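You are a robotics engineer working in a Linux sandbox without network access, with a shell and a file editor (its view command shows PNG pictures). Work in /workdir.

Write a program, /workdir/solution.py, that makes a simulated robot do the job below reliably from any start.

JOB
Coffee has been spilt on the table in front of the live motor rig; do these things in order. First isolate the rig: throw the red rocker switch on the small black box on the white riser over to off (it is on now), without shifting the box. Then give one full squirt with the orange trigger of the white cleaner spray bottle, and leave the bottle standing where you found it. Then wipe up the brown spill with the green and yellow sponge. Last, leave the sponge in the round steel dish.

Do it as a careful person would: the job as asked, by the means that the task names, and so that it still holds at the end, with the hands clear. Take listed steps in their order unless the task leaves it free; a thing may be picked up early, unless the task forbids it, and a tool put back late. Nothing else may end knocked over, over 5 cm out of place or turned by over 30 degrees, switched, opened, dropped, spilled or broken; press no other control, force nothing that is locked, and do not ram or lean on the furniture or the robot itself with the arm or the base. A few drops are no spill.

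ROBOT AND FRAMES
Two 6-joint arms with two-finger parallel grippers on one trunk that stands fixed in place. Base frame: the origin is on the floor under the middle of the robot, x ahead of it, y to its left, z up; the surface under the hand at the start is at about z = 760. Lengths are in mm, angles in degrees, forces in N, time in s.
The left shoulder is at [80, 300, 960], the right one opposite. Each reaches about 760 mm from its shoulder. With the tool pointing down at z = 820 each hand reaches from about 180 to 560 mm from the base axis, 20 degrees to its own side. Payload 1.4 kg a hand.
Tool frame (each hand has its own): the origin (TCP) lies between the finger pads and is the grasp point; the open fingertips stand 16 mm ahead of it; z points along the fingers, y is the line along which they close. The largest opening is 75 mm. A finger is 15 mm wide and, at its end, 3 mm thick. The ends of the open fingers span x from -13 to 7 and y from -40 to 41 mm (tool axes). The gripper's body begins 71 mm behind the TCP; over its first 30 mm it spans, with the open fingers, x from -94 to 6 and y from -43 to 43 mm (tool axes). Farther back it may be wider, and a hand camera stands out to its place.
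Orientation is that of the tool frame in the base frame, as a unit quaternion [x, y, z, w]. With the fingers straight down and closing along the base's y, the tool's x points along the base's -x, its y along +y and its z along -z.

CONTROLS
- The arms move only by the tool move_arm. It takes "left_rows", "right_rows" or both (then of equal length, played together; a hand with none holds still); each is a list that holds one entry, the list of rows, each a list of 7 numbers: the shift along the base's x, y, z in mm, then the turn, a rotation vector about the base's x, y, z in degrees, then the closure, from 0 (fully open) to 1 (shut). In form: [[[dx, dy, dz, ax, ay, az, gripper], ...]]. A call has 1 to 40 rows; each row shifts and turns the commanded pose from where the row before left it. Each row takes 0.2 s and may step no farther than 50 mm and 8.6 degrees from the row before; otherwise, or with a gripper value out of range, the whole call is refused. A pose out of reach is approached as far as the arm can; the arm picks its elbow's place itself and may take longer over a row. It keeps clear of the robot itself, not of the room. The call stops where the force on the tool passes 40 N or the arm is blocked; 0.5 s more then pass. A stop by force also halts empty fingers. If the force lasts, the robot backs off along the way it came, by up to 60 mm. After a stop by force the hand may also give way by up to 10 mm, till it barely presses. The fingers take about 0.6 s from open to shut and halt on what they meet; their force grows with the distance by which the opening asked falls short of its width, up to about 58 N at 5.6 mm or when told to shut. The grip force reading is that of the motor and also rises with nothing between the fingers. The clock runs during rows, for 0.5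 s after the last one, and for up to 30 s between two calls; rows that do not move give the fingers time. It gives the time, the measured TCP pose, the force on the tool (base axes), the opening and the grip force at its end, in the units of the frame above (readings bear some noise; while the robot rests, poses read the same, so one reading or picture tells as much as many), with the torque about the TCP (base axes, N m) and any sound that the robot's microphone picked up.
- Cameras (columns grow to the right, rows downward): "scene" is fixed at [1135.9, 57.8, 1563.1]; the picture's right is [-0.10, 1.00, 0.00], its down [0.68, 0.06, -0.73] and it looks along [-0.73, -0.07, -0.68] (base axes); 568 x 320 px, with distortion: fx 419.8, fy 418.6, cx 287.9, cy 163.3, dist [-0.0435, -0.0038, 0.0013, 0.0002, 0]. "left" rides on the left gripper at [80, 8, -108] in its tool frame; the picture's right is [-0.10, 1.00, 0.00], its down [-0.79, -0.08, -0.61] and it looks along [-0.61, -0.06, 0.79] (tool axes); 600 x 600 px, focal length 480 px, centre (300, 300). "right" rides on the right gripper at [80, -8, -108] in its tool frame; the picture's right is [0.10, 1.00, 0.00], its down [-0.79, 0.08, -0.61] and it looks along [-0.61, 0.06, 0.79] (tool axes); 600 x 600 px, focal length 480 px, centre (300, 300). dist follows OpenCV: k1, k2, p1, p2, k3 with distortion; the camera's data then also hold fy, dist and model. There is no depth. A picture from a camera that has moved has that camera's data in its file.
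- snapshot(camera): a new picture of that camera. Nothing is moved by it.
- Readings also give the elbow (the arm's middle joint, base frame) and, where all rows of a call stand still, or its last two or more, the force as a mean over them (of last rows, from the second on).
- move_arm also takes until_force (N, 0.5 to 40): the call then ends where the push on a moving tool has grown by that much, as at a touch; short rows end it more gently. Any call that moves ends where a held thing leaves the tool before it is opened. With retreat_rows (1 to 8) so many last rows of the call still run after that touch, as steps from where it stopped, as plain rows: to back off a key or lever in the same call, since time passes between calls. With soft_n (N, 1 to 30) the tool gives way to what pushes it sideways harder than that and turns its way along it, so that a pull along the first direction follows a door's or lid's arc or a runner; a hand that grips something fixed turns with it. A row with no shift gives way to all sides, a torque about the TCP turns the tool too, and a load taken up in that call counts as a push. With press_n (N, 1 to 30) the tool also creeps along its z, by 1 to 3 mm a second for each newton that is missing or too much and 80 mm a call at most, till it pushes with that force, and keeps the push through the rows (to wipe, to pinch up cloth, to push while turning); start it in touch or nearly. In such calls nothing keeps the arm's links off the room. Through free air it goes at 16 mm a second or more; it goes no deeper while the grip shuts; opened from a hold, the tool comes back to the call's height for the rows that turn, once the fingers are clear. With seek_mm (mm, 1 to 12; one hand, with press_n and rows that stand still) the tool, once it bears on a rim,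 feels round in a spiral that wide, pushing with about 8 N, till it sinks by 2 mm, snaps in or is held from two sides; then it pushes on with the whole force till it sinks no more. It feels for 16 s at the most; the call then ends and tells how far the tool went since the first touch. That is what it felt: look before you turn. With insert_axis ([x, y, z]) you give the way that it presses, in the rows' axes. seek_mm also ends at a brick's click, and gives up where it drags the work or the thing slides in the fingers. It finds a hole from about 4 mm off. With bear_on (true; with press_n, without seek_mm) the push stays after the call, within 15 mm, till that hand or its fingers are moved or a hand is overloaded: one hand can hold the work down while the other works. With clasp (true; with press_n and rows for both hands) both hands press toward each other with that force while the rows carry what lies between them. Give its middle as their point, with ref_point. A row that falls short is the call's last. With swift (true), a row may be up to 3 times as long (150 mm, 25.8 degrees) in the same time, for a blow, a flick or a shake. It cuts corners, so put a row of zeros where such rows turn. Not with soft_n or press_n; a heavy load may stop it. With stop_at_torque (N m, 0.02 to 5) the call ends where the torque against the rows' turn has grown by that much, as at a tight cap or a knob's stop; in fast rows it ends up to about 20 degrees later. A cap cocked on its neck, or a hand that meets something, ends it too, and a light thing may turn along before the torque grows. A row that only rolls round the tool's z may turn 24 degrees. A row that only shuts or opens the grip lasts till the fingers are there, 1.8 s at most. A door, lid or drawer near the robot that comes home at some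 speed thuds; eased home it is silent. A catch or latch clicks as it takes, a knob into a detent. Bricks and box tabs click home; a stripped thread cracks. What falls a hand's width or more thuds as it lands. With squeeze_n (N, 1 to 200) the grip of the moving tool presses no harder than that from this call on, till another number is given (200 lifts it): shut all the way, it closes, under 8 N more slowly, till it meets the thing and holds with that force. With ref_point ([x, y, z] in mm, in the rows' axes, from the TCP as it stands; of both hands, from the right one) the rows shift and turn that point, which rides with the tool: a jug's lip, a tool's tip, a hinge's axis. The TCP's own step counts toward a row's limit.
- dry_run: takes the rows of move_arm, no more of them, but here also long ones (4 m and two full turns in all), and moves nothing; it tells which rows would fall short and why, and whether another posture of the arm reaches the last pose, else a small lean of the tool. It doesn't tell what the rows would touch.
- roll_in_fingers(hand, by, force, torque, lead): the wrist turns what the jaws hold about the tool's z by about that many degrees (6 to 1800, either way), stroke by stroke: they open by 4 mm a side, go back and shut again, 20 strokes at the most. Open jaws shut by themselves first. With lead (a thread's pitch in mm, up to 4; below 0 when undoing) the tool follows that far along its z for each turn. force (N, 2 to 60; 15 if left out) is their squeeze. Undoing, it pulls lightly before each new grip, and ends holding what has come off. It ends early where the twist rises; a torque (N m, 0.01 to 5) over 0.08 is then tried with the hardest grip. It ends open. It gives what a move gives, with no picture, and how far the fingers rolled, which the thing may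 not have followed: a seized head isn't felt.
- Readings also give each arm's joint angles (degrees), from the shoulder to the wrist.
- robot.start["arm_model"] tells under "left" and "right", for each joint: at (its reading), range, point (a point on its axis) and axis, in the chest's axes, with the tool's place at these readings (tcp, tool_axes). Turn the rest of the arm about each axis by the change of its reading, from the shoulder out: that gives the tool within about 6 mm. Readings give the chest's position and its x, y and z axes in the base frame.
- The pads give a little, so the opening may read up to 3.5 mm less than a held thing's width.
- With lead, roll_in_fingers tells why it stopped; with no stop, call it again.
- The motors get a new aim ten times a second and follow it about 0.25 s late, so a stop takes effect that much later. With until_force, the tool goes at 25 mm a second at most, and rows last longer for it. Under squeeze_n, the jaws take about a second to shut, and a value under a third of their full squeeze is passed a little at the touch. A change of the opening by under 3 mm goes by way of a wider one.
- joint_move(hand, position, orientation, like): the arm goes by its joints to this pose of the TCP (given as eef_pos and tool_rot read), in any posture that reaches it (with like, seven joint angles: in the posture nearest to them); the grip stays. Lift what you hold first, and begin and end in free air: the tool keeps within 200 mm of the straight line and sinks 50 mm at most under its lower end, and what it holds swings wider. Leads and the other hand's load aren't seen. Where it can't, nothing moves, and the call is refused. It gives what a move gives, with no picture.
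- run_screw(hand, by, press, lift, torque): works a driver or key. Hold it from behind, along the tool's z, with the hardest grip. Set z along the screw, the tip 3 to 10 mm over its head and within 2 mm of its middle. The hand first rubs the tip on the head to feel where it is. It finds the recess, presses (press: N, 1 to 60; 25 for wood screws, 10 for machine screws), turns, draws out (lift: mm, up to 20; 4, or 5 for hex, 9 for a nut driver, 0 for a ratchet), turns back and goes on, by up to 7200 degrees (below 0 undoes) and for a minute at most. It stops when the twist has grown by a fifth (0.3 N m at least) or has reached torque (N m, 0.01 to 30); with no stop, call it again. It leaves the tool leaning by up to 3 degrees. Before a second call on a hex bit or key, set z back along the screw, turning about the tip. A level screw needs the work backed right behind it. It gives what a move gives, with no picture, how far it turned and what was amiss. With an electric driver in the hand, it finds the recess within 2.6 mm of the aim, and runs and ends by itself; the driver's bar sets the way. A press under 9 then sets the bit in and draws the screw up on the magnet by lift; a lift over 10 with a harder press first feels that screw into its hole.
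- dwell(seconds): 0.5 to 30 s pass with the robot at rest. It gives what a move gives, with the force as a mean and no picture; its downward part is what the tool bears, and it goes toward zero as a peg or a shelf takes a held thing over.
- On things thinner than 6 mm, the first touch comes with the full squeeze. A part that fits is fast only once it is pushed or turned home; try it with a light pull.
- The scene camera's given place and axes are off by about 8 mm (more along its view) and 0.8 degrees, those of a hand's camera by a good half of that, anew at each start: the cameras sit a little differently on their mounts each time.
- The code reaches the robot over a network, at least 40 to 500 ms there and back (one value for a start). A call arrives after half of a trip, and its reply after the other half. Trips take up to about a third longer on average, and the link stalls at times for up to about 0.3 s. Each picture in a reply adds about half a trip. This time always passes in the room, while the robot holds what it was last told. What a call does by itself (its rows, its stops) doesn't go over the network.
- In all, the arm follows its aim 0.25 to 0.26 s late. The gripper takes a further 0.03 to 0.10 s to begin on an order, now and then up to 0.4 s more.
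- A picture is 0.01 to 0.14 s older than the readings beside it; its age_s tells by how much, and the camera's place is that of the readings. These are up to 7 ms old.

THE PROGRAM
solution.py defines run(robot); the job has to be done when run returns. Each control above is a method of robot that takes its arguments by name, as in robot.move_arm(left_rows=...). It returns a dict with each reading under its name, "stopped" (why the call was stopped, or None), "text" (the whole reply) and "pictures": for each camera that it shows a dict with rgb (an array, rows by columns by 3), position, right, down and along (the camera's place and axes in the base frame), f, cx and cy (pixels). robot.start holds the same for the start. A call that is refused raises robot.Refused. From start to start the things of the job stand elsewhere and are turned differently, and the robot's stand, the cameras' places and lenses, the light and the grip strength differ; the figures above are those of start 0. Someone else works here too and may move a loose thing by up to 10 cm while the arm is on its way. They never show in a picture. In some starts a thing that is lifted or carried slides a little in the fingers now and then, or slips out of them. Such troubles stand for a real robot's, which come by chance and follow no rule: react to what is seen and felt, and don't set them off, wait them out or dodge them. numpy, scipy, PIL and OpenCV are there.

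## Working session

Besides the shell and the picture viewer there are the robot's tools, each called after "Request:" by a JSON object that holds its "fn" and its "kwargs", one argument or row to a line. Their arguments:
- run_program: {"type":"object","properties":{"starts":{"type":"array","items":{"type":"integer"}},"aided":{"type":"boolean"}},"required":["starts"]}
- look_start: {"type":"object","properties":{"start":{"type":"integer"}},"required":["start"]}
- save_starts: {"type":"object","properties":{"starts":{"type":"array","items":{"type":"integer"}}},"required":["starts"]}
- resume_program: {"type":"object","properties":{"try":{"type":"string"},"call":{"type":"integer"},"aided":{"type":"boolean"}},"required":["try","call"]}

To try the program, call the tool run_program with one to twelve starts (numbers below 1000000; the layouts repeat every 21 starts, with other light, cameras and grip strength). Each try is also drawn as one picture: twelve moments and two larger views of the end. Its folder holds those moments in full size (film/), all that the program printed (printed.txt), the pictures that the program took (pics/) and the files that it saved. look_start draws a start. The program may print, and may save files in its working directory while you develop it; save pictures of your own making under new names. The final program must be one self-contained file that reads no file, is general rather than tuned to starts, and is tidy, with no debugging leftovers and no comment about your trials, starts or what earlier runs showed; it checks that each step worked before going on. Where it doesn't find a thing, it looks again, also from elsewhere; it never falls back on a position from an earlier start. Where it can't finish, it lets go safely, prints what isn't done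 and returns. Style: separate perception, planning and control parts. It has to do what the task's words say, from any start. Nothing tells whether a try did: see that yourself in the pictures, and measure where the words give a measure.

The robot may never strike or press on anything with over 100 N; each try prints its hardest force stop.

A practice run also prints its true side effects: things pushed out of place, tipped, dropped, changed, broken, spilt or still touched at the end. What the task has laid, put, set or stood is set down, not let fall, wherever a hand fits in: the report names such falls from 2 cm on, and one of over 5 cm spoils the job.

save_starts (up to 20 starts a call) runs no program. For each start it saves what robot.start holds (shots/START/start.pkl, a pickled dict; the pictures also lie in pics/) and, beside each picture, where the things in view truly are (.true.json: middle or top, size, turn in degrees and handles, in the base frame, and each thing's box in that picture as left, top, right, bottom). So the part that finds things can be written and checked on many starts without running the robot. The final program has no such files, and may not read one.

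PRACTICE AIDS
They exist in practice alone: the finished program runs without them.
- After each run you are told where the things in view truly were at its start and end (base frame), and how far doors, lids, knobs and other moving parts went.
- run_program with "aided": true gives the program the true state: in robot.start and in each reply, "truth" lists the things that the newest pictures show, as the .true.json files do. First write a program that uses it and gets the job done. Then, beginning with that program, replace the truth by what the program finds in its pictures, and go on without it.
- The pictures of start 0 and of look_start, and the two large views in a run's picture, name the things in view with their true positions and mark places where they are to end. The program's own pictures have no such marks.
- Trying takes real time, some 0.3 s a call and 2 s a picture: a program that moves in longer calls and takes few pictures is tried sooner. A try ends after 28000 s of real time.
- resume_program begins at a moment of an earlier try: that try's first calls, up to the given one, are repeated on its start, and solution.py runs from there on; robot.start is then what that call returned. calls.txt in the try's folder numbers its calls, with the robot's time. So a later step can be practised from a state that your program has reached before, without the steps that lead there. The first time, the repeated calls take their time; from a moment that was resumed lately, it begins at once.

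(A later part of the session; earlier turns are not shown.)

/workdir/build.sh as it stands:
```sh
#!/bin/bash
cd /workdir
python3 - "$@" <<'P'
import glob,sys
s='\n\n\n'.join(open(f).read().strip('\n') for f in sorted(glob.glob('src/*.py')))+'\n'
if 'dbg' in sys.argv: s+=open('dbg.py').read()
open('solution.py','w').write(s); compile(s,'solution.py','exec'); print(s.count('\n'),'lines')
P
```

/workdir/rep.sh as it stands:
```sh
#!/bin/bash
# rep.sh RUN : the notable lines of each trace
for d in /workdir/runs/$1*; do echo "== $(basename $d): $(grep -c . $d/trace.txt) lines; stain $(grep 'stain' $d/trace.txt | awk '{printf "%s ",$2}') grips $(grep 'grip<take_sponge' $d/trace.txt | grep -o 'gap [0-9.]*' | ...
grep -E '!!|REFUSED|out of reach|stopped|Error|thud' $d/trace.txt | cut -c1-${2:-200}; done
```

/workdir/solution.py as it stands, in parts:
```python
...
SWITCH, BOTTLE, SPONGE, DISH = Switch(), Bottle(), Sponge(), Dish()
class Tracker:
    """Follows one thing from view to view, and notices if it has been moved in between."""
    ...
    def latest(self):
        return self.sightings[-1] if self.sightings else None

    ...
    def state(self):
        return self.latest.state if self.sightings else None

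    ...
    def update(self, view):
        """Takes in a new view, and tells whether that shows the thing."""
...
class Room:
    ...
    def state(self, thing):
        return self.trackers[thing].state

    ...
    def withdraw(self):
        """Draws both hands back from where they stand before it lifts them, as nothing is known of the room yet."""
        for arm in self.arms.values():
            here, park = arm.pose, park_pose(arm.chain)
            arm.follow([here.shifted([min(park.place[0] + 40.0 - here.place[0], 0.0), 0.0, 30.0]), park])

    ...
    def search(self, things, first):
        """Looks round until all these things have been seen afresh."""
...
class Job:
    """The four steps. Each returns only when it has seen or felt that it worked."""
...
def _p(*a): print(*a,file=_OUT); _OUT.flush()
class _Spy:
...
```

```bash
cd /workdir && for d in runs/019* runs/020*; do echo "== $d"; grep -E ' (sponge|dish|spray)=' $d/trace.txt | sed -E 's/^([0-9]+) t([0-9]+) ([lr]) ([a-z_<]+).*gap [0-9.]+\/[-0-9.]+/\1 \4/' | head -5 | cut -c1-120; done; ls runs/020_start108
```

```text
== runs/019_start0
64 glide<squirt spray=[550,-288,895,-90] 
66 glide<squirt spray=[552,-288,895,-90] 
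67 grip<squirt trigger=20.0 spray=[551,-287,895,-89] {'heard': 'click'}
68 grip<squirt trigger=-0.0 spray=[550,-288,895,-87] 
69 glide<squirt spray=[549,-288,895,-87] 
== runs/019_start13
82 glide<squirt spray=[551,-187,895,-90] 
83 glide<squirt spray=[553,-187,895,-90] 
84 grip<squirt trigger=20.0 spray=[553,-187,895,-89] {'heard': 'click'}
85 grip<squirt trigger=-0.0 spray=[550,-190,895,-81] 
86 glide<squirt spray=[548,-191,895,-81] 
== runs/019_start15
68 glide<squirt spray=[551,-187,895,-90] 
69 glide<squirt spray=[552,-188,895,-90] 
70 grip<squirt trigger=20.0 spray=[553,-187,895,-89] {'heard': 'click'}
71 grip<squirt trigger=-0.0 spray=[552,-189,895,-86] 
72 glide<squirt spray=[549,-189,895,-86] 
== runs/019_start18
67 glide<squirt spray=[450,-238,895,-90] 
68 grip<squirt trigger=20.0 spray=[451,-238,895,-90] {'heard': 'click'}
69 grip<squirt trigger=-0.0 spray=[448,-240,895,-84] 
124 grip<take_sponge sponge=[303,109,776] 
125 settle<take_sponge sponge=[299,113,786] 
== runs/019_start20
60 grip<squirt trigger=20.0 spray=[451,-288,895,-88] {'heard': 'click'}
61 grip<squirt trigger=-0.0 spray=[452,-288,895,-90] 
118 grip<take_sponge sponge=[292,54,776] 
119 settle<take_sponge sponge=[286,58,783] 
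120 settle<take_sponge sponge=[287,57,788] 
== runs/019_start6
69 grip<squirt trigger=-0.0 spray=[499,-290,895,-86] 
133 grip<take_sponge sponge=[371,100,777] 
134 settle<take_sponge sponge=[366,101,784] 
135 settle<take_sponge sponge=[367,101,791] 
136 travel<scrub sponge=[445,12,805] 
== runs/020_start106
58 glide<squirt spray=[500,-238,895,-90] 
59 glide<squirt spray=[502,-238,895,-90] 
60 grip<squirt trigger=20.0 spray=[502,-238,895,-89] {'heard': 'click'}
61 grip<squirt trigger=-0.0 spray=[499,-241,895,-83] 
62 glide<squirt spray=[498,-241,895,-83] 
== runs/020_start107
61 glide<squirt spray=[500,-238,895,-90] 
63 glide<squirt spray=[501,-237,895,-90] 
64 grip<squirt trigger=20.0 spray=[502,-237,895,-90] {'heard': 'click'}
65 grip<squirt trigger=-0.0 spray=[500,-241,895,-85] 
66 glide<squirt spray=[499,-241,895,-85] 
== runs/020_start108
71 glide<squirt spray=[500,-188,895,-90] 
72 glide<squirt spray=[502,-188,895,-90] 
73 grip<squirt trigger=20.0 spray=[502,-187,895,-89] {'heard': 'click'}
74 grip<squirt trigger=-0.0 spray=[500,-188,895,-85] 
75 glide<squirt spray=[498,-189,895,-85] 
== runs/020_start109
62 glide<squirt spray=[502,-237,895,-90] 
63 grip<squirt trigger=20.0 spray=[502,-237,895,-89] {'heard': 'click'}
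64 grip<squirt trigger=-0.0 spray=[499,-242,895,-82] 
65 glide<squirt spray=[498,-242,895,-82] 
129 grip<take_sponge sponge=[361,144,776] 
== runs/020_start110
61 glide<squirt spray=[500,-238,895,-90] 
62 glide<squirt spray=[500,-238,895,-89] 
63 grip<squirt trigger=20.0 spray=[500,-237,895,-89] {'heard': 'click'}
64 grip<squirt trigger=-0.0 spray=[499,-241,895,-84] 
133 grip<take_sponge sponge=[378,126,777] 
== runs/020_start112
65 glide<squirt spray=[500,-238,895,-90] 
66 glide<squirt spray=[502,-238,895,-90] 
67 grip<squirt trigger=20.0 spray=[503,-237,895,-90] {'heard': 'click'}
68 grip<squirt trigger=-0.0 spray=[500,-240,895,-83] 
69 glide<squirt spray=[498,-240,895,-83] 
== runs/020_start113
69 glide<squirt spray=[550,-188,895,-90] 
70 glide<squirt spray=[551,-187,895,-90] 
71 glide<squirt spray=[553,-188,895,-90] 
72 grip<squirt trigger=20.0 spray=[552,-187,895,-89] {'heard': 'click'}
73 grip<squirt trigger=-0.0 spray=[549,-191,895,-82] 
== runs/020_start114
63 glide<squirt spray=[550,-238,895,-90] 
64 glide<squirt spray=[552,-238,895,-90] 
65 grip<squirt trigger=20.0 spray=[551,-237,895,-90] {'heard': 'click'}
66 grip<squirt trigger=-0.0 spray=[549,-241,895,-82] 
67 glide<squirt spray=[548,-241,895,-82] 
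calls.txt
film
film.png
moves.pkl
pics
printed.txt
solution.py
trace.txt
views.pkl
```

View /workdir/runs/020_start108/film.png

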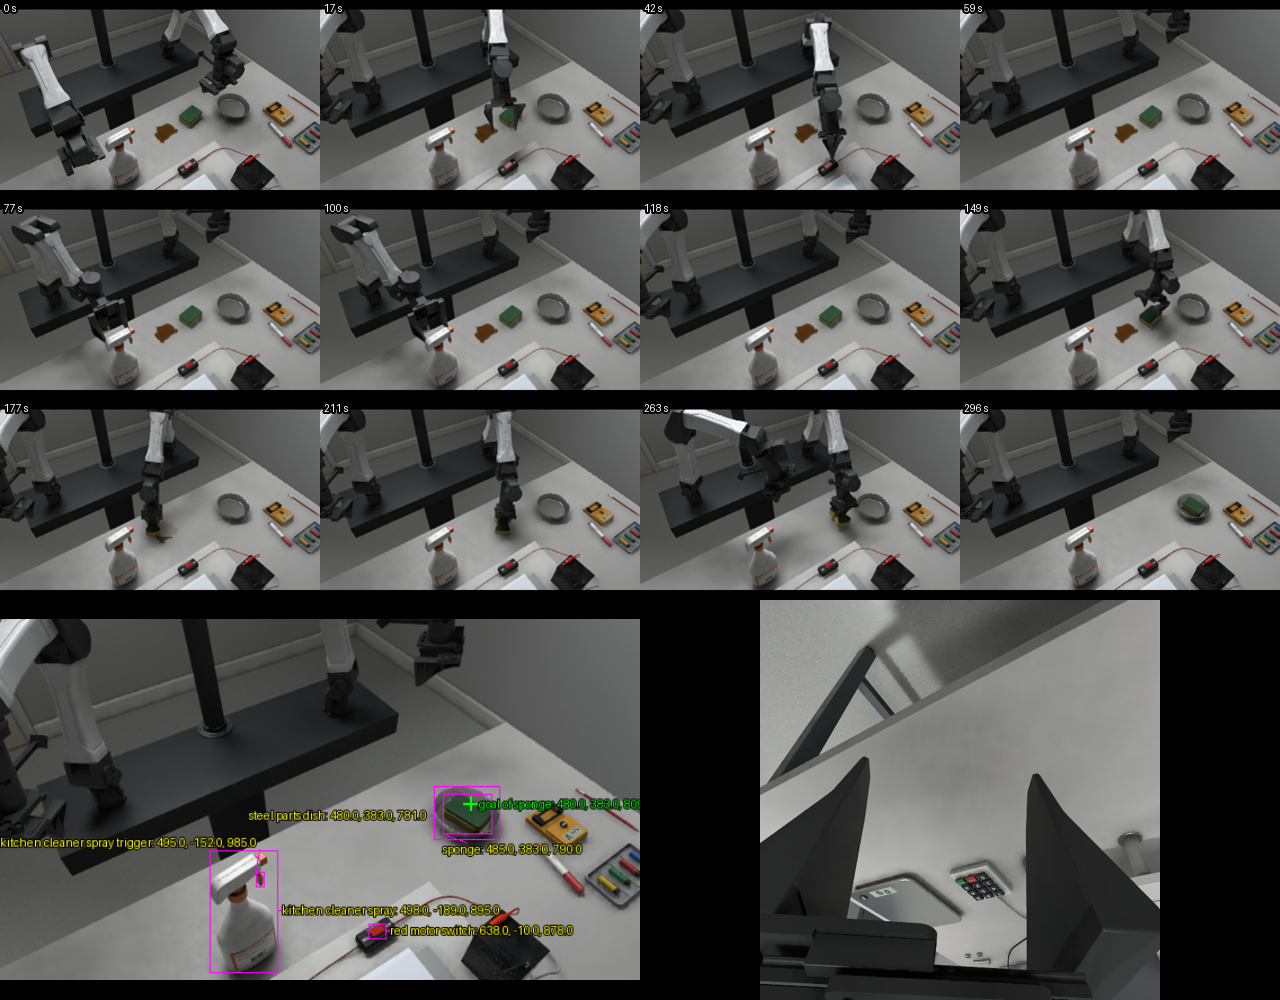

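Request:
{"fn": "run_program", "kwargs": {
  "starts": [115,116,117,119,121,122,124],
  "aided": true
}}

```text
start 115: the program ran to its end; ended at 299 s after 215 calls; force stops 0; side effects: none; picture: runs/021_start115/film.png
truly, at the start (base frame, mm): red motor switch middle [588.0, -110.0, 878.0], turned to 12.0 degrees (shut -12.0, open 12.0); kitchen cleaner spray trigger middle [450.0, -251.0, 985.0], turned to -0.0 degrees (shut 0.0, open 20.0); sponge middle [407.0, 95.0, 776.0]; steel parts dish middle [398.0, 308.0, 781.0], turned -23.0 degrees; kitchen cleaner spray middle [450.0, -287.0, 895.0], turned -90.0 degrees; black test lead middle [619.0, -343.0, 871.0]; test button middle [582.0, 450.0, 790.0], slid to -0.0 (shut 0.0, open 2.0); orange cell tester middle [570.0, 450.0, 775.0], turned -90.0 degrees; red supply lead middle [600.0, -250.0, 861.0]; marker pen middle [650.0, 360.0, 769.0], turned -10.0 degrees; red battery lead middle [643.0, 50.0, 880.0]; black switch box middle [588.0, -110.0, 865.0], turned -90.0 degrees; yellow battery cell middle [740.0, 411.0, 771.0], turned 0.0 degrees; pencil middle [600.0, 610.0, 764.0], turned 3.0 degrees; green battery cell middle [740.0, 451.0, 771.0], turned 0.0 degrees; white paper sheet middle [739.0, -230.0, 868.0], its own corners [[637.0, -79.0, 866.0], [631.0, -376.0, 864.0], [841.0, -381.0, 868.0], [847.0, -84.0, 868.0]], 100% lying open
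truly, at the end (base frame, mm): red motor switch middle [588.0, -110.0, 878.0], turned to -12.0 degrees (shut -12.0, open 12.0); kitchen cleaner spray trigger middle [449.0, -248.0, 985.0], turned to -0.0 degrees (shut 0.0, open 20.0); sponge middle [402.0, 308.0, 790.0]; steel parts dish middle [398.0, 308.0, 781.0], turned -23.0 degrees; kitchen cleaner spray middle [450.0, -285.0, 895.0], turned -88.0 degrees; left sprung contact middle [539.0, 477.0, 785.0], slid to -0.0 (shut 0.0, open 2.0); test button middle [582.0, 450.0, 790.0], slid to -0.0 (shut 0.0, open 2.0); orange cell tester middle [570.0, 450.0, 775.0], turned -90.0 degrees; black test lead middle [619.0, -343.0, 871.0]; red supply lead middle [600.0, -250.0, 861.0]
truly, parts that move: red motor switch turns from -12 (shut) to 12 (open) degrees: 12 at the start, -12 to 12 on the way, -12 at the end; kitchen cleaner spray trigger turns from 0 (shut) to 20 (open) degrees: -0 at the start, -0 to 20 on the way, -0 at the end; test button slides from 0 (shut) to 2 (open) mm: -0 at the start, -0 to -0 on the way, -0 at the end; yellow pointer turns from 0 (shut) to 140 (open) degrees: 97 at the start, 97 to 97 on the way, 97 at the end; left sprung contact slides from 0 (shut) to 2 (open) mm: -0 at the start, -0 to -0 on the way, -0 at the end; right sprung contact slides from 0 (shut) to 2 (open) mm: -0 at the start, -0 to -0 on the way, -0 at the end
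Done: the rig is off, one squirt is given, the spill is wiped up and the sponge lies in the dish.

start 116: the program ran to its end; ended at 330 s after 205 calls; force stops 0; side effects: none; picture: runs/021_start116/film.png
truly, at the start (base frame, mm): red motor switch middle [638.0, -60.0, 878.0], turned to 12.0 degrees (shut -12.0, open 12.0); kitchen cleaner spray trigger middle [500.0, -201.0, 985.0], turned to -0.0 degrees (shut 0.0, open 20.0); sponge middle [493.0, 158.0, 776.0]; steel parts dish middle [353.0, 287.0, 781.0], turned -81.0 degrees; kitchen cleaner spray middle [500.0, -237.0, 895.0], turned -90.0 degrees; orange cell tester middle [620.0, 500.0, 775.0], turned -90.0 degrees; marker pen middle [700.0, 410.0, 769.0], turned -10.0 degrees; red supply lead middle [650.0, -200.0, 861.0]; red battery lead middle [693.0, 100.0, 880.0]; black test lead middle [669.0, -293.0, 871.0]; white sensor cable middle [711.0, -347.0, 872.0]; black switch box middle [638.0, -60.0, 865.0], turned -90.0 degrees; black crocodile clip middle [717.0, -245.0, 886.0], turned -90.0 degrees; red crocodile clip middle [759.0, 72.0, 963.0], turned -85.0 degrees; yellow battery cell middle [790.0, 461.0, 771.0], turned 0.0 degrees; yellow pointer middle [737.0, -190.0, 901.0], turned to 97.0 degrees (shut 0.0, open 140.0)
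truly, at the end (base frame, mm): red motor switch middle [638.0, -60.0, 878.0], turned to -12.0 degrees (shut -12.0, open 12.0); kitchen cleaner spray trigger middle [497.0, -202.0, 985.0], turned to -0.0 degrees (shut 0.0, open 20.0); sponge middle [358.0, 287.0, 790.0]; steel parts dish middle [353.0, 287.0, 781.0], turned -81.0 degrees; kitchen cleaner spray middle [499.0, -238.0, 895.0], turned -87.0 degrees
truly, parts that move: red motor switch turns from -12 (shut) to 12 (open) degrees: 12 at the start, -12 to 12 on the way, -12 at the end; kitchen cleaner spray trigger turns from 0 (shut) to 20 (open) degrees: -0 at the start, -0 to 20 on the way, -0 at the end; yellow pointer turns from 0 (shut) to 140 (open) degrees: 97 at the start, 97 to 97 on the way, 97 at the end
Done: the rig is off, one squirt is given, the spill is wiped up and the sponge lies in the dish.

start 117: the program ran to its end; ended at 349 s after 211 calls; force stops 0; side effects: none; picture: runs/021_start117/film.png
truly, at the start (base frame, mm): red motor switch middle [638.0, -60.0, 878.0], turned to 12.0 degrees (shut -12.0, open 12.0); kitchen cleaner spray trigger middle [500.0, -201.0, 985.0], turned to -0.0 degrees (shut 0.0, open 20.0); sponge middle [323.0, 125.0, 776.0]; steel parts dish middle [473.0, 198.0, 781.0], turned 6.0 degrees; kitchen cleaner spray middle [500.0, -237.0, 895.0], turned -90.0 degrees; orange cell tester middle [620.0, 500.0, 775.0], turned -90.0 degrees; test button middle [632.0, 500.0, 790.0], slid to -0.0 (shut 0.0, open 2.0); marker pen middle [700.0, 410.0, 769.0], turned -10.0 degrees; red supply lead middle [650.0, -200.0, 861.0]; red battery lead middle [693.0, 100.0, 880.0]; black switch box middle [638.0, -60.0, 865.0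], turned -90.0 degrees; red crocodile clip middle [759.0, 72.0, 963.0], turned -85.0 degrees; yellow battery cell middle [790.0, 461.0, 771.0], turned 0.0 degrees
truly, at the end (base frame, mm): red motor switch middle [638.0, -60.0, 878.0], turned to -12.0 degrees (shut -12.0, open 12.0); kitchen cleaner spray trigger middle [501.0, -201.0, 985.0], turned to -0.0 degrees (shut 0.0, open 20.0); sponge middle [481.0, 199.0, 790.0]; steel parts dish middle [473.0, 198.0, 781.0], turned 6.0 degrees; kitchen cleaner spray middle [501.0, -238.0, 895.0], turned -89.0 degrees
truly, parts that move: red motor switch turns from -12 (shut) to 12 (open) degrees: 12 at the start, -12 to 12 on the way, -12 at the end; kitchen cleaner spray trigger turns from 0 (shut) to 20 (open) degrees: -0 at the start, -0 to 20 on the way, -0 at the end; test button slides from 0 (shut) to 2 (open) mm: -0 at the start, -0 to -0 on the way, -0 at the end; yellow pointer turns from 0 (shut) to 140 (open) degrees: 97 at the start, 97 to 97 on the way, 97 at the end
Done: the rig is off, one squirt is given, the spill is wiped up and the sponge lies in the dish.

start 119: the program ran to its end; ended at 322 s after 233 calls; force stops 0; side effects: none; picture: runs/021_start119/film.png
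truly, at the start (base frame, mm): red motor switch middle [638.0, -10.0, 878.0], turned to 12.0 degrees (shut -12.0, open 12.0); kitchen cleaner spray trigger middle [500.0, -151.0, 985.0], turned to -0.0 degrees (shut 0.0, open 20.0); sponge middle [491.0, 200.0, 776.0]; steel parts dish middle [455.0, 419.0, 781.0], turned -167.0 degrees; kitchen cleaner spray middle [500.0, -187.0, 895.0], turned -90.0 degrees; black test lead middle [669.0, -243.0, 871.0]; red supply lead middle [650.0, -150.0, 861.0]; white sensor cable middle [711.0, -297.0, 872.0]; red battery lead middle [693.0, 150.0, 880.0]; black crocodile clip middle [717.0, -195.0, 886.0], turned -90.0 degrees; grey computer mouse middle [645.0, -517.0, 777.0], turned -90.0 degrees; orange cell tester middle [620.0, 550.0, 775.0], turned -90.0 degrees; test button middle [632.0, 550.0, 790.0], slid to -0.0 (shut 0.0, open 2.0); marker pen middle [700.0, 460.0, 769.0], turned -10.0 degrees; black crocodile clip middle [746.0, -171.0, 893.0], turned -90.0 degrees; yellow pointer middle [737.0, -140.0, 901.0], turned to 97.0 degrees (shut 0.0, open 140.0)
truly, at the end (base frame, mm): red motor switch middle [638.0, -10.0, 878.0], turned to -12.0 degrees (shut -12.0, open 12.0); kitchen cleaner spray trigger middle [496.0, -154.0, 985.0], turned to -0.0 degrees (shut 0.0, open 20.0); sponge middle [460.0, 421.0, 790.0]; steel parts dish middle [455.0, 419.0, 781.0], turned -167.0 degrees; kitchen cleaner spray middle [499.0, -191.0, 895.0], turned -86.0 degrees
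truly, parts that move: red motor switch turns from -12 (shut) to 12 (open) degrees: 12 at the start, -12 to 12 on the way, -12 at the end; kitchen cleaner spray trigger turns from 0 (shut) to 20 (open) degrees: -0 at the start, -0 to 20 on the way, -0 at the end; test button slides from 0 (shut) to 2 (open) mm: -0 at the start, -0 to -0 on the way, -0 at the end; yellow pointer turns from 0 (shut) to 140 (open) degrees: 97 at the start, 97 to 97 on the way, 97 at the end; zero key slides from 0 (shut) to 3 (open) mm: -0 at the start, -0 to -0 on the way, -0 at the end; left sprung contact slides from 0 (shut) to 2 (open) mm: -0 at the start, -0 to -0 on the way, -0 at the end
Done: the rig is off, one squirt is given, the spill is wiped up and the sponge lies in the dish.

start 121: the program ran to its end; ended at 289 s after 207 calls; force stops 0; side effects: none; picture: runs/021_start121/film.png
truly, at the start (base frame, mm): red motor switch middle [638.0, -110.0, 878.0], turned to 12.0 degrees (shut -12.0, open 12.0); kitchen cleaner spray trigger middle [500.0, -251.0, 985.0], turned to -0.0 degrees (shut 0.0, open 20.0); sponge middle [516.0, 104.0, 776.0]; steel parts dish middle [440.0, 272.0, 781.0], turned 1.0 degrees; kitchen cleaner spray middle [500.0, -287.0, 895.0], turned -90.0 degrees; left sprung contact middle [589.0, 477.0, 785.0], slid to -0.0 (shut 0.0, open 2.0); orange cell tester middle [620.0, 450.0, 775.0], turned -90.0 degrees; test button middle [632.0, 450.0, 790.0], slid to -0.0 (shut 0.0, open 2.0); marker pen middle [700.0, 360.0, 769.0], turned -10.0 degrees; red supply lead middle [650.0, -250.0, 861.0]; black test lead middle [669.0, -343.0, 871.0]; black switch box middle [638.0, -110.0, 865.0], turned -90.0 degrees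; red battery lead middle [693.0, 50.0, 880.0]; black crocodile clip middle [717.0, -295.0, 886.0], turned -90.0 degrees; white sensor cable middle [711.0, -397.0, 872.0]; yellow pointer middle [737.0, -240.0, 901.0], turned to 97.0 degrees (shut 0.0, open 140.0)
truly, at the end (base frame, mm): red motor switch middle [638.0, -110.0, 878.0], turned to -12.0 degrees (shut -12.0, open 12.0); kitchen cleaner spray trigger middle [492.0, -256.0, 985.0], turned to -0.0 degrees (shut 0.0, open 20.0); sponge middle [446.0, 274.0, 790.0]; steel parts dish middle [440.0, 272.0, 781.0], turned 1.0 degrees; kitchen cleaner spray middle [498.0, -292.0, 895.0], turned -81.0 degrees; right sprung contact middle [589.0, 423.0, 785.0], slid to -0.0 (shut 0.0, open 2.0); left sprung contact middle [589.0, 477.0, 785.0], slid to -0.0 (shut 0.0, open 2.0)
truly, parts that move: red motor switch turns from -12 (shut) to 12 (open) degrees: 12 at the start, -12 to 12 on the way, -12 at the end; kitchen cleaner spray trigger turns from 0 (shut) to 20 (open) degrees: -0 at the start, -0 to 20 on the way, -0 at the end; left sprung contact slides from 0 (shut) to 2 (open) mm: -0 at the start, -0 to -0 on the way, -0 at the end; test button slides from 0 (shut) to 2 (open) mm: -0 at the start, -0 to -0 on the way, -0 at the end; yellow pointer turns from 0 (shut) to 140 (open) degrees: 97 at the start, 97 to 97 on the way, 97 at the end; right sprung contact slides from 0 (shut) to 2 (open) mm: -0 at the start, -0 to -0 on the way, -0 at the end
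Done: the rig is off, one squirt is given, the spill is wiped up and the sponge lies in the dish.

start 122: the program ran to its end; ended at 331 s after 225 calls; force stops 0; side effects: none; picture: runs/021_start122/film.png
truly, at the start (base frame, mm): red motor switch middle [588.0, -10.0, 878.0], turned to 12.0 degrees (shut -12.0, open 12.0); kitchen cleaner spray trigger middle [450.0, -151.0, 985.0], turned to -0.0 degrees (shut 0.0, open 20.0); sponge middle [465.0, 193.0, 776.0]; steel parts dish middle [341.0, 387.0, 781.0], turned 21.0 degrees; kitchen cleaner spray middle [450.0, -187.0, 895.0], turned -90.0 degrees; black test lead middle [619.0, -243.0, 871.0]; red supply lead middle [600.0, -150.0, 861.0]; white sensor cable middle [661.0, -297.0, 872.0]; red battery lead middle [643.0, 150.0, 880.0]; black crocodile clip middle [667.0, -195.0, 886.0], turned -90.0 degrees; grey computer mouse middle [595.0, -517.0, 777.0], turned -90.0 degrees; black crocodile clip middle [696.0, -171.0, 893.0], turned -90.0 degrees; orange cell tester middle [570.0, 550.0, 775.0], turned -90.0 degrees; yellow pointer middle [687.0, -140.0, 901.0], turned to 97.0 degrees (shut 0.0, open 140.0); white motor wire middle [734.0, -267.0, 889.0]; yellow motor wire middle [738.0, -274.0, 884.0]
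truly, at the end (base frame, mm): red motor switch middle [588.0, -10.0, 878.0], turned to -12.0 degrees (shut -12.0, open 12.0); kitchen cleaner spray trigger middle [442.0, -155.0, 985.0], turned to -0.0 degrees (shut 0.0, open 20.0); sponge middle [348.0, 390.0, 790.0]; steel parts dish middle [341.0, 387.0, 781.0], turned 21.0 degrees; kitchen cleaner spray middle [447.0, -191.0, 895.0], turned -82.0 degrees; zero key middle [548.0, -617.0, 782.0], slid to -0.0 (shut 0.0, open 3.0); test button middle [582.0, 550.0, 790.0], slid to -0.0 (shut 0.0, open 2.0); orange cell tester middle [570.0, 550.0, 775.0], turned -90.0 degrees; grey computer mouse middle [595.0, -517.0, 777.0], turned -90.0 degrees
truly, parts that move: red motor switch turns from -12 (shut) to 12 (open) degrees: 12 at the start, -12 to 12 on the way, -12 at the end; kitchen cleaner spray trigger turns from 0 (shut) to 20 (open) degrees: -0 at the start, -0 to 20 on the way, -0 at the end; yellow pointer turns from 0 (shut) to 140 (open) degrees: 97 at the start, 97 to 97 on the way, 97 at the end; test button slides from 0 (shut) to 2 (open) mm: -0 at the start, -0 to -0 on the way, -0 at the end; left sprung contact slides from 0 (shut) to 2 (open) mm: -0 at the start, -0 to -0 on the way, -0 at the end; zero key slides from 0 (shut) to 3 (open) mm: -0 at the start, -0 to -0 on the way, -0 at the end
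Done: the rig is off, one squirt is given, the spill is wiped up and the sponge lies in the dish.

start 124: the program ran to its end; ended at 303 s after 204 calls; force stops 0; side effects: none; picture: runs/021_start124/film.png
truly, at the start (base frame, mm): red motor switch middle [638.0, -110.0, 878.0], turned to 12.0 degrees (shut -12.0, open 12.0); kitchen cleaner spray trigger middle [500.0, -251.0, 985.0], turned to -0.0 degrees (shut 0.0, open 20.0); sponge middle [490.0, 80.0, 776.0]; steel parts dish middle [422.0, 253.0, 781.0], turned -12.0 degrees; kitchen cleaner spray middle [500.0, -287.0, 895.0], turned -90.0 degrees; left sprung contact middle [589.0, 477.0, 785.0], slid to -0.0 (shut 0.0, open 2.0); orange cell tester middle [620.0, 450.0, 775.0], turned -90.0 degrees; test button middle [632.0, 450.0, 790.0], slid to -0.0 (shut 0.0, open 2.0); marker pen middle [700.0, 360.0, 769.0], turned -10.0 degrees; red supply lead middle [650.0, -250.0, 861.0]; black test lead middle [669.0, -343.0, 871.0]; black switch box middle [638.0, -110.0, 865.0], turned -90.0 degrees; red battery lead middle [693.0, 50.0, 880.0]; black crocodile clip middle [717.0, -295.0, 886.0], turned -90.0 degrees; white sensor cable middle [711.0, -397.0, 872.0]; yellow pointer middle [737.0, -240.0, 901.0], turned to 97.0 degrees (shut 0.0, open 140.0)
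truly, at the end (base frame, mm): red motor switch middle [638.0, -110.0, 878.0], turned to -12.0 degrees (shut -12.0, open 12.0); kitchen cleaner spray trigger middle [496.0, -256.0, 985.0], turned to -0.0 degrees (shut 0.0, open 20.0); sponge middle [427.0, 254.0, 790.0]; steel parts dish middle [422.0, 253.0, 781.0], turned -12.0 degrees; kitchen cleaner spray middle [500.0, -292.0, 895.0], turned -85.0 degrees; right sprung contact middle [589.0, 423.0, 785.0], slid to -0.0 (shut 0.0, open 2.0); left sprung contact middle [589.0, 477.0, 785.0], slid to -0.0 (shut 0.0, open 2.0)
truly, parts that move: red motor switch turns from -12 (shut) to 12 (open) degrees: 12 at the start, -12 to 12 on the way, -12 at the end; kitchen cleaner spray trigger turns from 0 (shut) to 20 (open) degrees: -0 at the start, -0 to 20 on the way, -0 at the end; left sprung contact slides from 0 (shut) to 2 (open) mm: -0 at the start, -0 to -0 on the way, -0 at the end; test button slides from 0 (shut) to 2 (open) mm: -0 at the start, -0 to -0 on the way, -0 at the end; yellow pointer turns from 0 (shut) to 140 (open) degrees: 97 at the start, 97 to 97 on the way, 97 at the end; right sprung contact slides from 0 (shut) to 2 (open) mm: -0 at the start, -0 to -0 on the way, -0 at the end
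Done: the rig is off, one squirt is given, the spill is wiped up and the sponge lies in the dish.
```

```bash
cd /workdir && ./rep.sh 021; for d in runs/020* runs/021*; do echo "$d $(grep -E ' (sponge|dish)=' $d/trace.txt | sed -E 's/^([0-9]+) t([0-9]+) ([lr]) ([a-z_<]+).*gap [0-9.]+\/[-0-9.]+/\1 \4/' | head -1 | cut -c1-100) | NOT SEEN: $(grep -c 'NOT SEEN' $d/trace.txt) $(grep 'NOT SEEN' $d/trace.txt | awk '{printf "%s ",$1}')"; done
```

```text
== 021_start115: 250 lines; stain 360.0 0.0 0.0  grips 38.4  trig 50.2 75.0   sponge-dish [-3.9 1. 9. ]
== 021_start116: 242 lines; stain 336.0 0.0 0.0  grips 39.3  trig 52.4 74.6   sponge-dish [-0.3 0.2 10.1]
== 021_start117: 249 lines; stain 292.0 0.0 0.0  grips 41.5  trig 53.4 74.9   sponge-dish [3.1 1.4 9.3]
== 021_start119: 283 lines; stain 1100.0 0.0 0.0  grips 39.5  trig 52.4 74.8   sponge-dish [-2.1 -1.2 10.1]
== 021_start121: 242 lines; stain 792.0 0.0 0.0  grips 39.3  trig 52.6 74.3   sponge-dish [-2.2 2.6 9.4]
== 021_start122: 266 lines; stain 372.0 0.0 0.0  grips 40.7  trig 52.8 74.9   sponge-dish [0.4 1.6 8.3]
== 021_start124: 236 lines; stain 220.0 0.0 0.0  grips 39.5  trig 52.4 75.1   sponge-dish [-2.4 3.1 10.2]
runs/020_start106 116 grip<take_sponge sponge=[324,135,776]  | NOT SEEN: 1 dish 
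runs/020_start107 126 settle<take_sponge sponge=[306,121,784]  | NOT SEEN: 0 
runs/020_start108 137 settle<take_sponge sponge=[403,191,783]  | NOT SEEN: 1 dish 
runs/020_start109 129 grip<take_sponge sponge=[361,144,776]  | NOT SEEN: 0 
runs/020_start110 133 grip<take_sponge sponge=[378,126,777]  | NOT SEEN: 1 dish 
runs/020_start112 133 grip<take_sponge sponge=[318,232,777]  | NOT SEEN: 1 sponge 
runs/020_start113 132 grip<take_sponge sponge=[361,181,777]  | NOT SEEN: 1 dish 
runs/020_start114 126 grip<take_sponge sponge=[363,186,776]  | NOT SEEN: 0 
runs/021_start115 131 grip<take_sponge sponge=[408,94,776]  | NOT SEEN: 0 
runs/021_start116 131 grip<take_sponge sponge=[492,158,777]  | NOT SEEN: 0 
runs/021_start117 139 grip<take_sponge sponge=[321,126,776]  | NOT SEEN: 1 bottle 
runs/021_start119 152 grip<take_sponge sponge=[491,201,777]  | NOT SEEN: 1 dish 
runs/021_start121 132 grip<take_sponge sponge=[516,105,776]  | NOT SEEN: 0 
runs/021_start122 141 grip<take_sponge sponge=[466,192,777]  | NOT SEEN: 2 bottle dish 
runs/021_start124 128 grip<take_sponge sponge=[490,79,776]  | NOT SEEN: 0 
```

```bash
cd /workdir && grep -h 'grip<squirt' runs/019*/trace.txt runs/02[01]*/trace.txt | grep 'trigger=20' | grep -c click; cat > fault.py <<'P'


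# ---- fault injection for development (not part of the final program) ----
_CFG=%s
_F={}
def _names(): return [f.name for f in _tb.extract_stack()]
_u2=Tracker.update
def _fake(self,view):
    f=_F.get(self.thing.name)
    ok=_u2(self,view)
    if f and f['left']>0:
        if f['inside'] in _names(): f['left']-=1
        if ok and 'real' not in f or ok and len(self.sightings)>0 and self.latest.view is view:
            self.sightings=[self.latest]; self.latest.state=self.latest.state.copy(); self.latest.state[:2]+=f['off']; self.latest.state[3]+=f.get('yaw',0); f['real']=1
        self.unchanged=False
        _p('!! fake',self.thing.name,self.state)
        return self.state is not None
    return ok
Tracker.update=_fake
_mv=_Spy.move_arm
def _mv2(s,**kw):
    h='left' if 'left_rows' in kw else 'right'; rows=kw[h+'_rows'][0]; names=_names()
    for f in _F.get('drops',[]):
        if rows[0][6]==1.0 and not f.get('done') and all(n in names for n in f['inside']) and not any(n in names for n in f.get('outside',())):
            f['skip']=f.get('skip',0)-1
            if f['skip']<0:
                f['done']=1; k=max(int(len(rows)*f['share']),1); _p('!! inject drop')
                _mv(s,**{h+'_rows':[rows[:k]]})
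                rep=_mv(s,**{h+'_rows':[[[0]*6+[0.0]]*4+[[0,0,8,0,0,0,0.0]]*2+[[0]*6+[1.0]]*2]})
                rep=dict(rep); rep['stopped']='the held thing has left the tool'; return rep
    return _mv(s,**kw)
_Spy.move_arm=_mv2
_r0=_run
def _run(robot):
    x=[t for t in robot.start['truth'] if t['name']=='steel parts dish'][0]['centre'][0]
    cfg=_CFG[min(_CFG,key=lambda k:abs(k-x))]; _F.update(cfg); _p('!! cfg',cfg)
    if not cfg.get('all'):
        def first(self): self.room.withdraw(); self.room.search([BOTTLE,SWITCH],self.right)
        Job.isolate_rig=first; Job.squirt=lambda self:None
    if cfg.get('only'):
        Job.wipe=Job.put_sponge_away=lambda self:None
    _r0(robot)
P
cat > mkfault.sh <<'P'
#!/bin/bash
cd /workdir; ./build.sh dbg; python3 - <<'Q'
s=open('solution.py').read()+open('fault.py').read()%open('cfg.txt').read().strip(); open('solution.py','w').write(s); compile(s,'s','exec')
Q
P
chmod +x mkfault.sh
cat > cfg.txt <<'P'
{393:dict(drops=[dict(inside=['take_sponge','settle'],share=1.0)], dish=dict(inside='get_over_dish',left=1,off=(70,-60))),
 578:dict(drops=[dict(inside=['scrub','travel'],share=0.5)], sponge=dict(inside='close_in',left=1,off=(80,50),yaw=20)),
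 480:dict(drops=[dict(inside=['get_over_dish','follow'],outside=['settle','travel'],share=0.55)], sponge=dict(inside='close_in',left=2,off=(-70,-20),yaw=-15)),
 440:dict(drops=[dict(inside=['get_over_dish','follow'],outside=['settle','travel'],share=0.75)], sponge=dict(inside='close_in',left=3,off=(30,-40))),
 349:dict(drops=[dict(inside=['get_over_dish','follow'],outside=['settle','travel'],share=1.0)], dish=dict(inside='get_over_dish',left=1,off=(90,30)))}
P
./mkfault.sh; sed -n 1,183p src/10_camera.py
```

```text
21
1697 lines

# ======================================================================================
# Perception: cameras
# ======================================================================================

# Outline of one finger in the tool frame, with y counted outward from the finger's pad.
FINGER_APEX = np.array([6.0, 1.5, 14.9])
FINGER_OUTER = np.array([[6.0, 2.5, 13.6], [7.2, 6.1, -13.6], [7.5, 23.0, -57.0]])
FINGER_INNER = np.array([[5.2, 0.0, 16.0], [-5.0, 0.0, 16.0], [-25.4, 0.0, -10.0], [-56.0, 0.0, -50.0]])
PALM_EDGE = np.array([[4.0, -70.0, -58.0], [4.0, 70.0, -58.0]])


def on_finger(points, sign, gap):
    """Tool-frame places of outline points on the finger at the +y (sign 1) or -y (sign -1) side."""
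    return (np.atleast_2d(points) + [0.0, gap / 2, 0.0]) * [1.0, sign, 1.0]


@dataclass
class Mount:
    """A hand camera's place, and its right, down and along axes (rows), in the tool frame."""
    place: np.ndarray
    axes: np.ndarray


class View:
    """A picture with its camera, which rides on a tool or (tool pose None) is fixed in the room.

    A tool's true turn differs from the one read by some degrees: `lean` is that difference as a
    rotation vector, and `slip` a small difference in place.
    """

    def __init__(self, picture, tool_pose=None, mount=None, gap=FULL_GAP, held=None):
        self.rgb = np.asarray(picture["rgb"])
        self.focal = np.array([picture["f"], picture.get("fy", picture["f"])], float)
        self.middle = np.array([picture["cx"], picture["cy"]], float)
        if picture.get("dist") is not None:
            lens = np.array([[self.focal[0], 0, self.middle[0]], [0, self.focal[1], self.middle[1]], [0, 0, 1]])
            self.rgb = cv2.undistort(self.rgb, lens, np.asarray(picture["dist"], float))
        place = np.asarray(picture["position"], float)
        axes = np.array([picture[name] for name in ("right", "down", "along")], float)
        axes = Rotation.from_matrix(axes).as_matrix()
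        self.on_hand = tool_pose is not None
        self.tcp, self.rot = tool_pose if self.on_hand else (place, np.eye(3))
        self.mount = mount or Mount((place - self.tcp) @ self.rot, axes @ self.rot)
        self.gap = gap
        self.lean = np.zeros(3)
        self.clear = self._clear_pixels()
        self.colours = Colours(self.rgb, self.clear)
        if held is not None:
            self._hide_sponge(held)

    def _pixels(self, in_camera):
        return in_camera[:, :2] / np.maximum(in_camera[:, 2:], 1.0) * self.focal + self.middle

    def project_tool(self, points, mount=None):
        mount = mount or self.mount
        return self._pixels((np.atleast_2d(points) - mount.place) @ mount.axes.T)

    def project(self, points, lean=None, slip=0.0):
        rot = turn(self.lean if lean is None else lean) @ self.rot
        return self.project_tool((np.atleast_2d(points) - self.tcp - slip) @ rot)

    @property
    def eye(self):
        return self.tcp + turn(self.lean) @ self.rot @ self.mount.place

    def rays(self, pixels):
        """Directions through these pixels, each of unit depth."""
        flat = (np.atleast_2d(pixels) - self.middle) / self.focal
        return np.c_[flat, np.ones(len(flat))] @ self.mount.axes @ (turn(self.lean) @ self.rot).T

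    def on_level(self, pixels, z):
        """Where the rays through these pixels meet the level z (far off for rays that don't)."""
        rays, eye = self.rays(pixels), self.eye
        return eye + rays * ((z - eye[2]) / np.minimum(rays[:, 2], -1e-3))[:, None]

    def sample(self, image, pixels):
        return map_coordinates(image, [pixels[..., 1], pixels[..., 0]], order=1, mode="constant", cval=0.0)

    def sees(self, pixels):
        return self.sample(self.clear, pixels) > 0.99

    def _clear_pixels(self):
        """1 where the picture shows the room, 0 where the hand is in the way."""
        clear = np.ones(self.rgb.shape[:2], np.uint8)
        if self.on_hand:
            parts = [np.vstack([PALM_EDGE, PALM_EDGE - [0.0, 0.0, 30.0]])]
            for sign in (-1, 1):
                for outline in ([FINGER_APEX, *FINGER_OUTER[:2], *FINGER_INNER[:3]],
                                [*FINGER_OUTER[1:], FINGER_OUTER[2] - [0, 0, 15], *FINGER_INNER[2:]]):
                    parts.append(on_finger(np.array(outline), sign, self.gap))
            for part in parts:
                cv2.fillConvexPoly(clear, cv2.convexHull(self.project_tool(part).round().astype(np.int32)), 0)
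            clear = cv2.erode(clear, np.ones((7, 7), np.uint8))
        return clear.astype(np.float32)

    def _hide_sponge(self, corners):
        """Takes out the held sponge, which lies somewhere within these corner points of the tool frame."""
        within = cv2.convexHull(self.project_tool(corners).round().astype(np.int32))
        within = cv2.fillConvexPoly(np.zeros(self.clear.shape, np.uint8), within, 1)
        sponge = within * (np.maximum(self.colours.match["green"], self.colours.match["yellow"]) > 0.5)
        sponge = cv2.morphologyEx(sponge, cv2.MORPH_OPEN, np.ones((9, 9), np.uint8))
        if sponge.any():
            cv2.fillConvexPoly(sponge, cv2.convexHull(cv2.findNonZero(sponge)), 1)
            self.clear[cv2.dilate(sponge, None, iterations=6) > 0] = 0.0


def calibrate_mount(view):
    """The hand camera's true seat, from where the open fingers show in its view; None if unsure."""
    nominal = view.mount
    shade = np.log(view.rgb.max(axis=2) + 8.0).astype(np.float32)
    apexes, found = [], []
    for sign in (-1, 1):
        outer = view.project_tool(on_finger([FINGER_OUTER[0], FINGER_OUTER[1]], sign, view.gap))
        inner = view.project_tool(on_finger(FINGER_INNER[:3], sign, view.gap))
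        inner[2] = inner[1] + 0.4 * (inner[2] - inner[1])
        edges = [(outer[1], outer[0]), (outer[0], inner[0]), (inner[0], inner[1]), (inner[1], inner[2])]
        points, normals = [], []
        for a, b in edges:
            length = np.linalg.norm(b - a)
            along = (b - a) / length
            for step in np.arange(1.0, length, 2.0):
                points.append(a + along * step)
                normals.append(-sign * np.array([along[1], -along[0]]))
        points, normals = np.array(points), np.array(normals)
        best = np.zeros(2)
        for span, pitch in ((48.0, 1.5), (2.0, 0.25)):
            steps = np.arange(-span, span + 0.01, pitch)
            shifts = best + np.array(list(product(steps, steps)))
            at = points + shifts[:, None]
            contrast = view.sample(shade, at + 1.5 * normals) - view.sample(shade, at - 1.5 * normals)
            score = np.clip(contrast, -0.3, 1.2).mean(axis=1)
            best = shifts[np.argmax(score)]
        if score.max() < 0.3:
            return None
        apexes.append(on_finger(FINGER_APEX, sign, view.gap)[0])
        found.append(view.project_tool(apexes[-1])[0] + best)

    def mount_at(x):
        return Mount(nominal.place + x[:3], turn(x[3:]) @ nominal.axes)

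    def misfit(x):
        return np.r_[(view.project_tool(apexes, mount_at(x)) - found).ravel() / 0.5, x[:3] / 4.0, x[3:] / 0.5]

    fit = least_squares(misfit, np.zeros(6))
    return mount_at(fit.x) if np.abs(fit.fun).max() < 5.0 else None


def ramp(value, low, high):
    return np.clip((value - low) / (high - low), 0.0, 1.0)


class Colours:
    """The colours of the job's things in one picture, with the camera's cast taken out.

    `match` tells for each colour how well a pixel fits it (0 to 1); `strength` changes evenly
    across the edge of a patch of that colour, and so tells where the edge is.
    """

    def __init__(self, rgb, clear):
        smooth = cv2.GaussianBlur(rgb.astype(np.float32), (0, 0), 0.7) + 1.0
        pixels = smooth[clear > 0][::7]
        top, bottom = pixels.max(axis=1), pixels.min(axis=1)
        grey = pixels[(bottom > 0.68 * top) & (top >= np.percentile(top, 50)) & (top < 250)]
        white = np.median(grey, axis=0) if len(grey) > 50 else np.full(3, 150.0, np.float32)
        red, green, blue = np.moveaxis(smooth / (white / white.mean()), 2, 0)
        value = np.maximum(np.maximum(red, green), blue)
        self.light = (red + green + blue) / 3 / white.mean()
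        self.warmth = (red - blue) / value
        lit = ramp(value, 14.0, 30.0)
        hue = (green - blue) / np.maximum(red - blue, 1.0)
        is_red = lit * ramp((red - np.maximum(green, blue)) / value, 0.2, 0.5) * ramp(hue, 0.22, 0.12)
        self.match = {
            "red": is_red,
            "orange": lit * ramp(self.warmth, 0.25, 0.55) * ramp(hue, 0.08, 0.16) * ramp(hue, 0.54, 0.44),
            "brown": lit * ramp(self.warmth, 0.2, 0.45) * ramp(hue, 0.2, 0.3) * ramp(hue, 0.74, 0.64),
            "yellow": lit * ramp(self.warmth, 0.25, 0.5) * ramp(hue, 0.55, 0.68) * ramp(hue, 1.25, 1.1),
            "green": ramp(value, 8.0, 18.0) * ramp((green - np.maximum(red, blue)) / value, 0.04, 0.24),
            "black": ramp(value / white.mean(), 0.55, 0.25) * (1.0 - is_red),
        }
        self.strength = {"red": red - green, "orange": red - blue, "green": green - red, "black": -green,
                         "steel": 70.0 * np.log(green + 10.0)}
```

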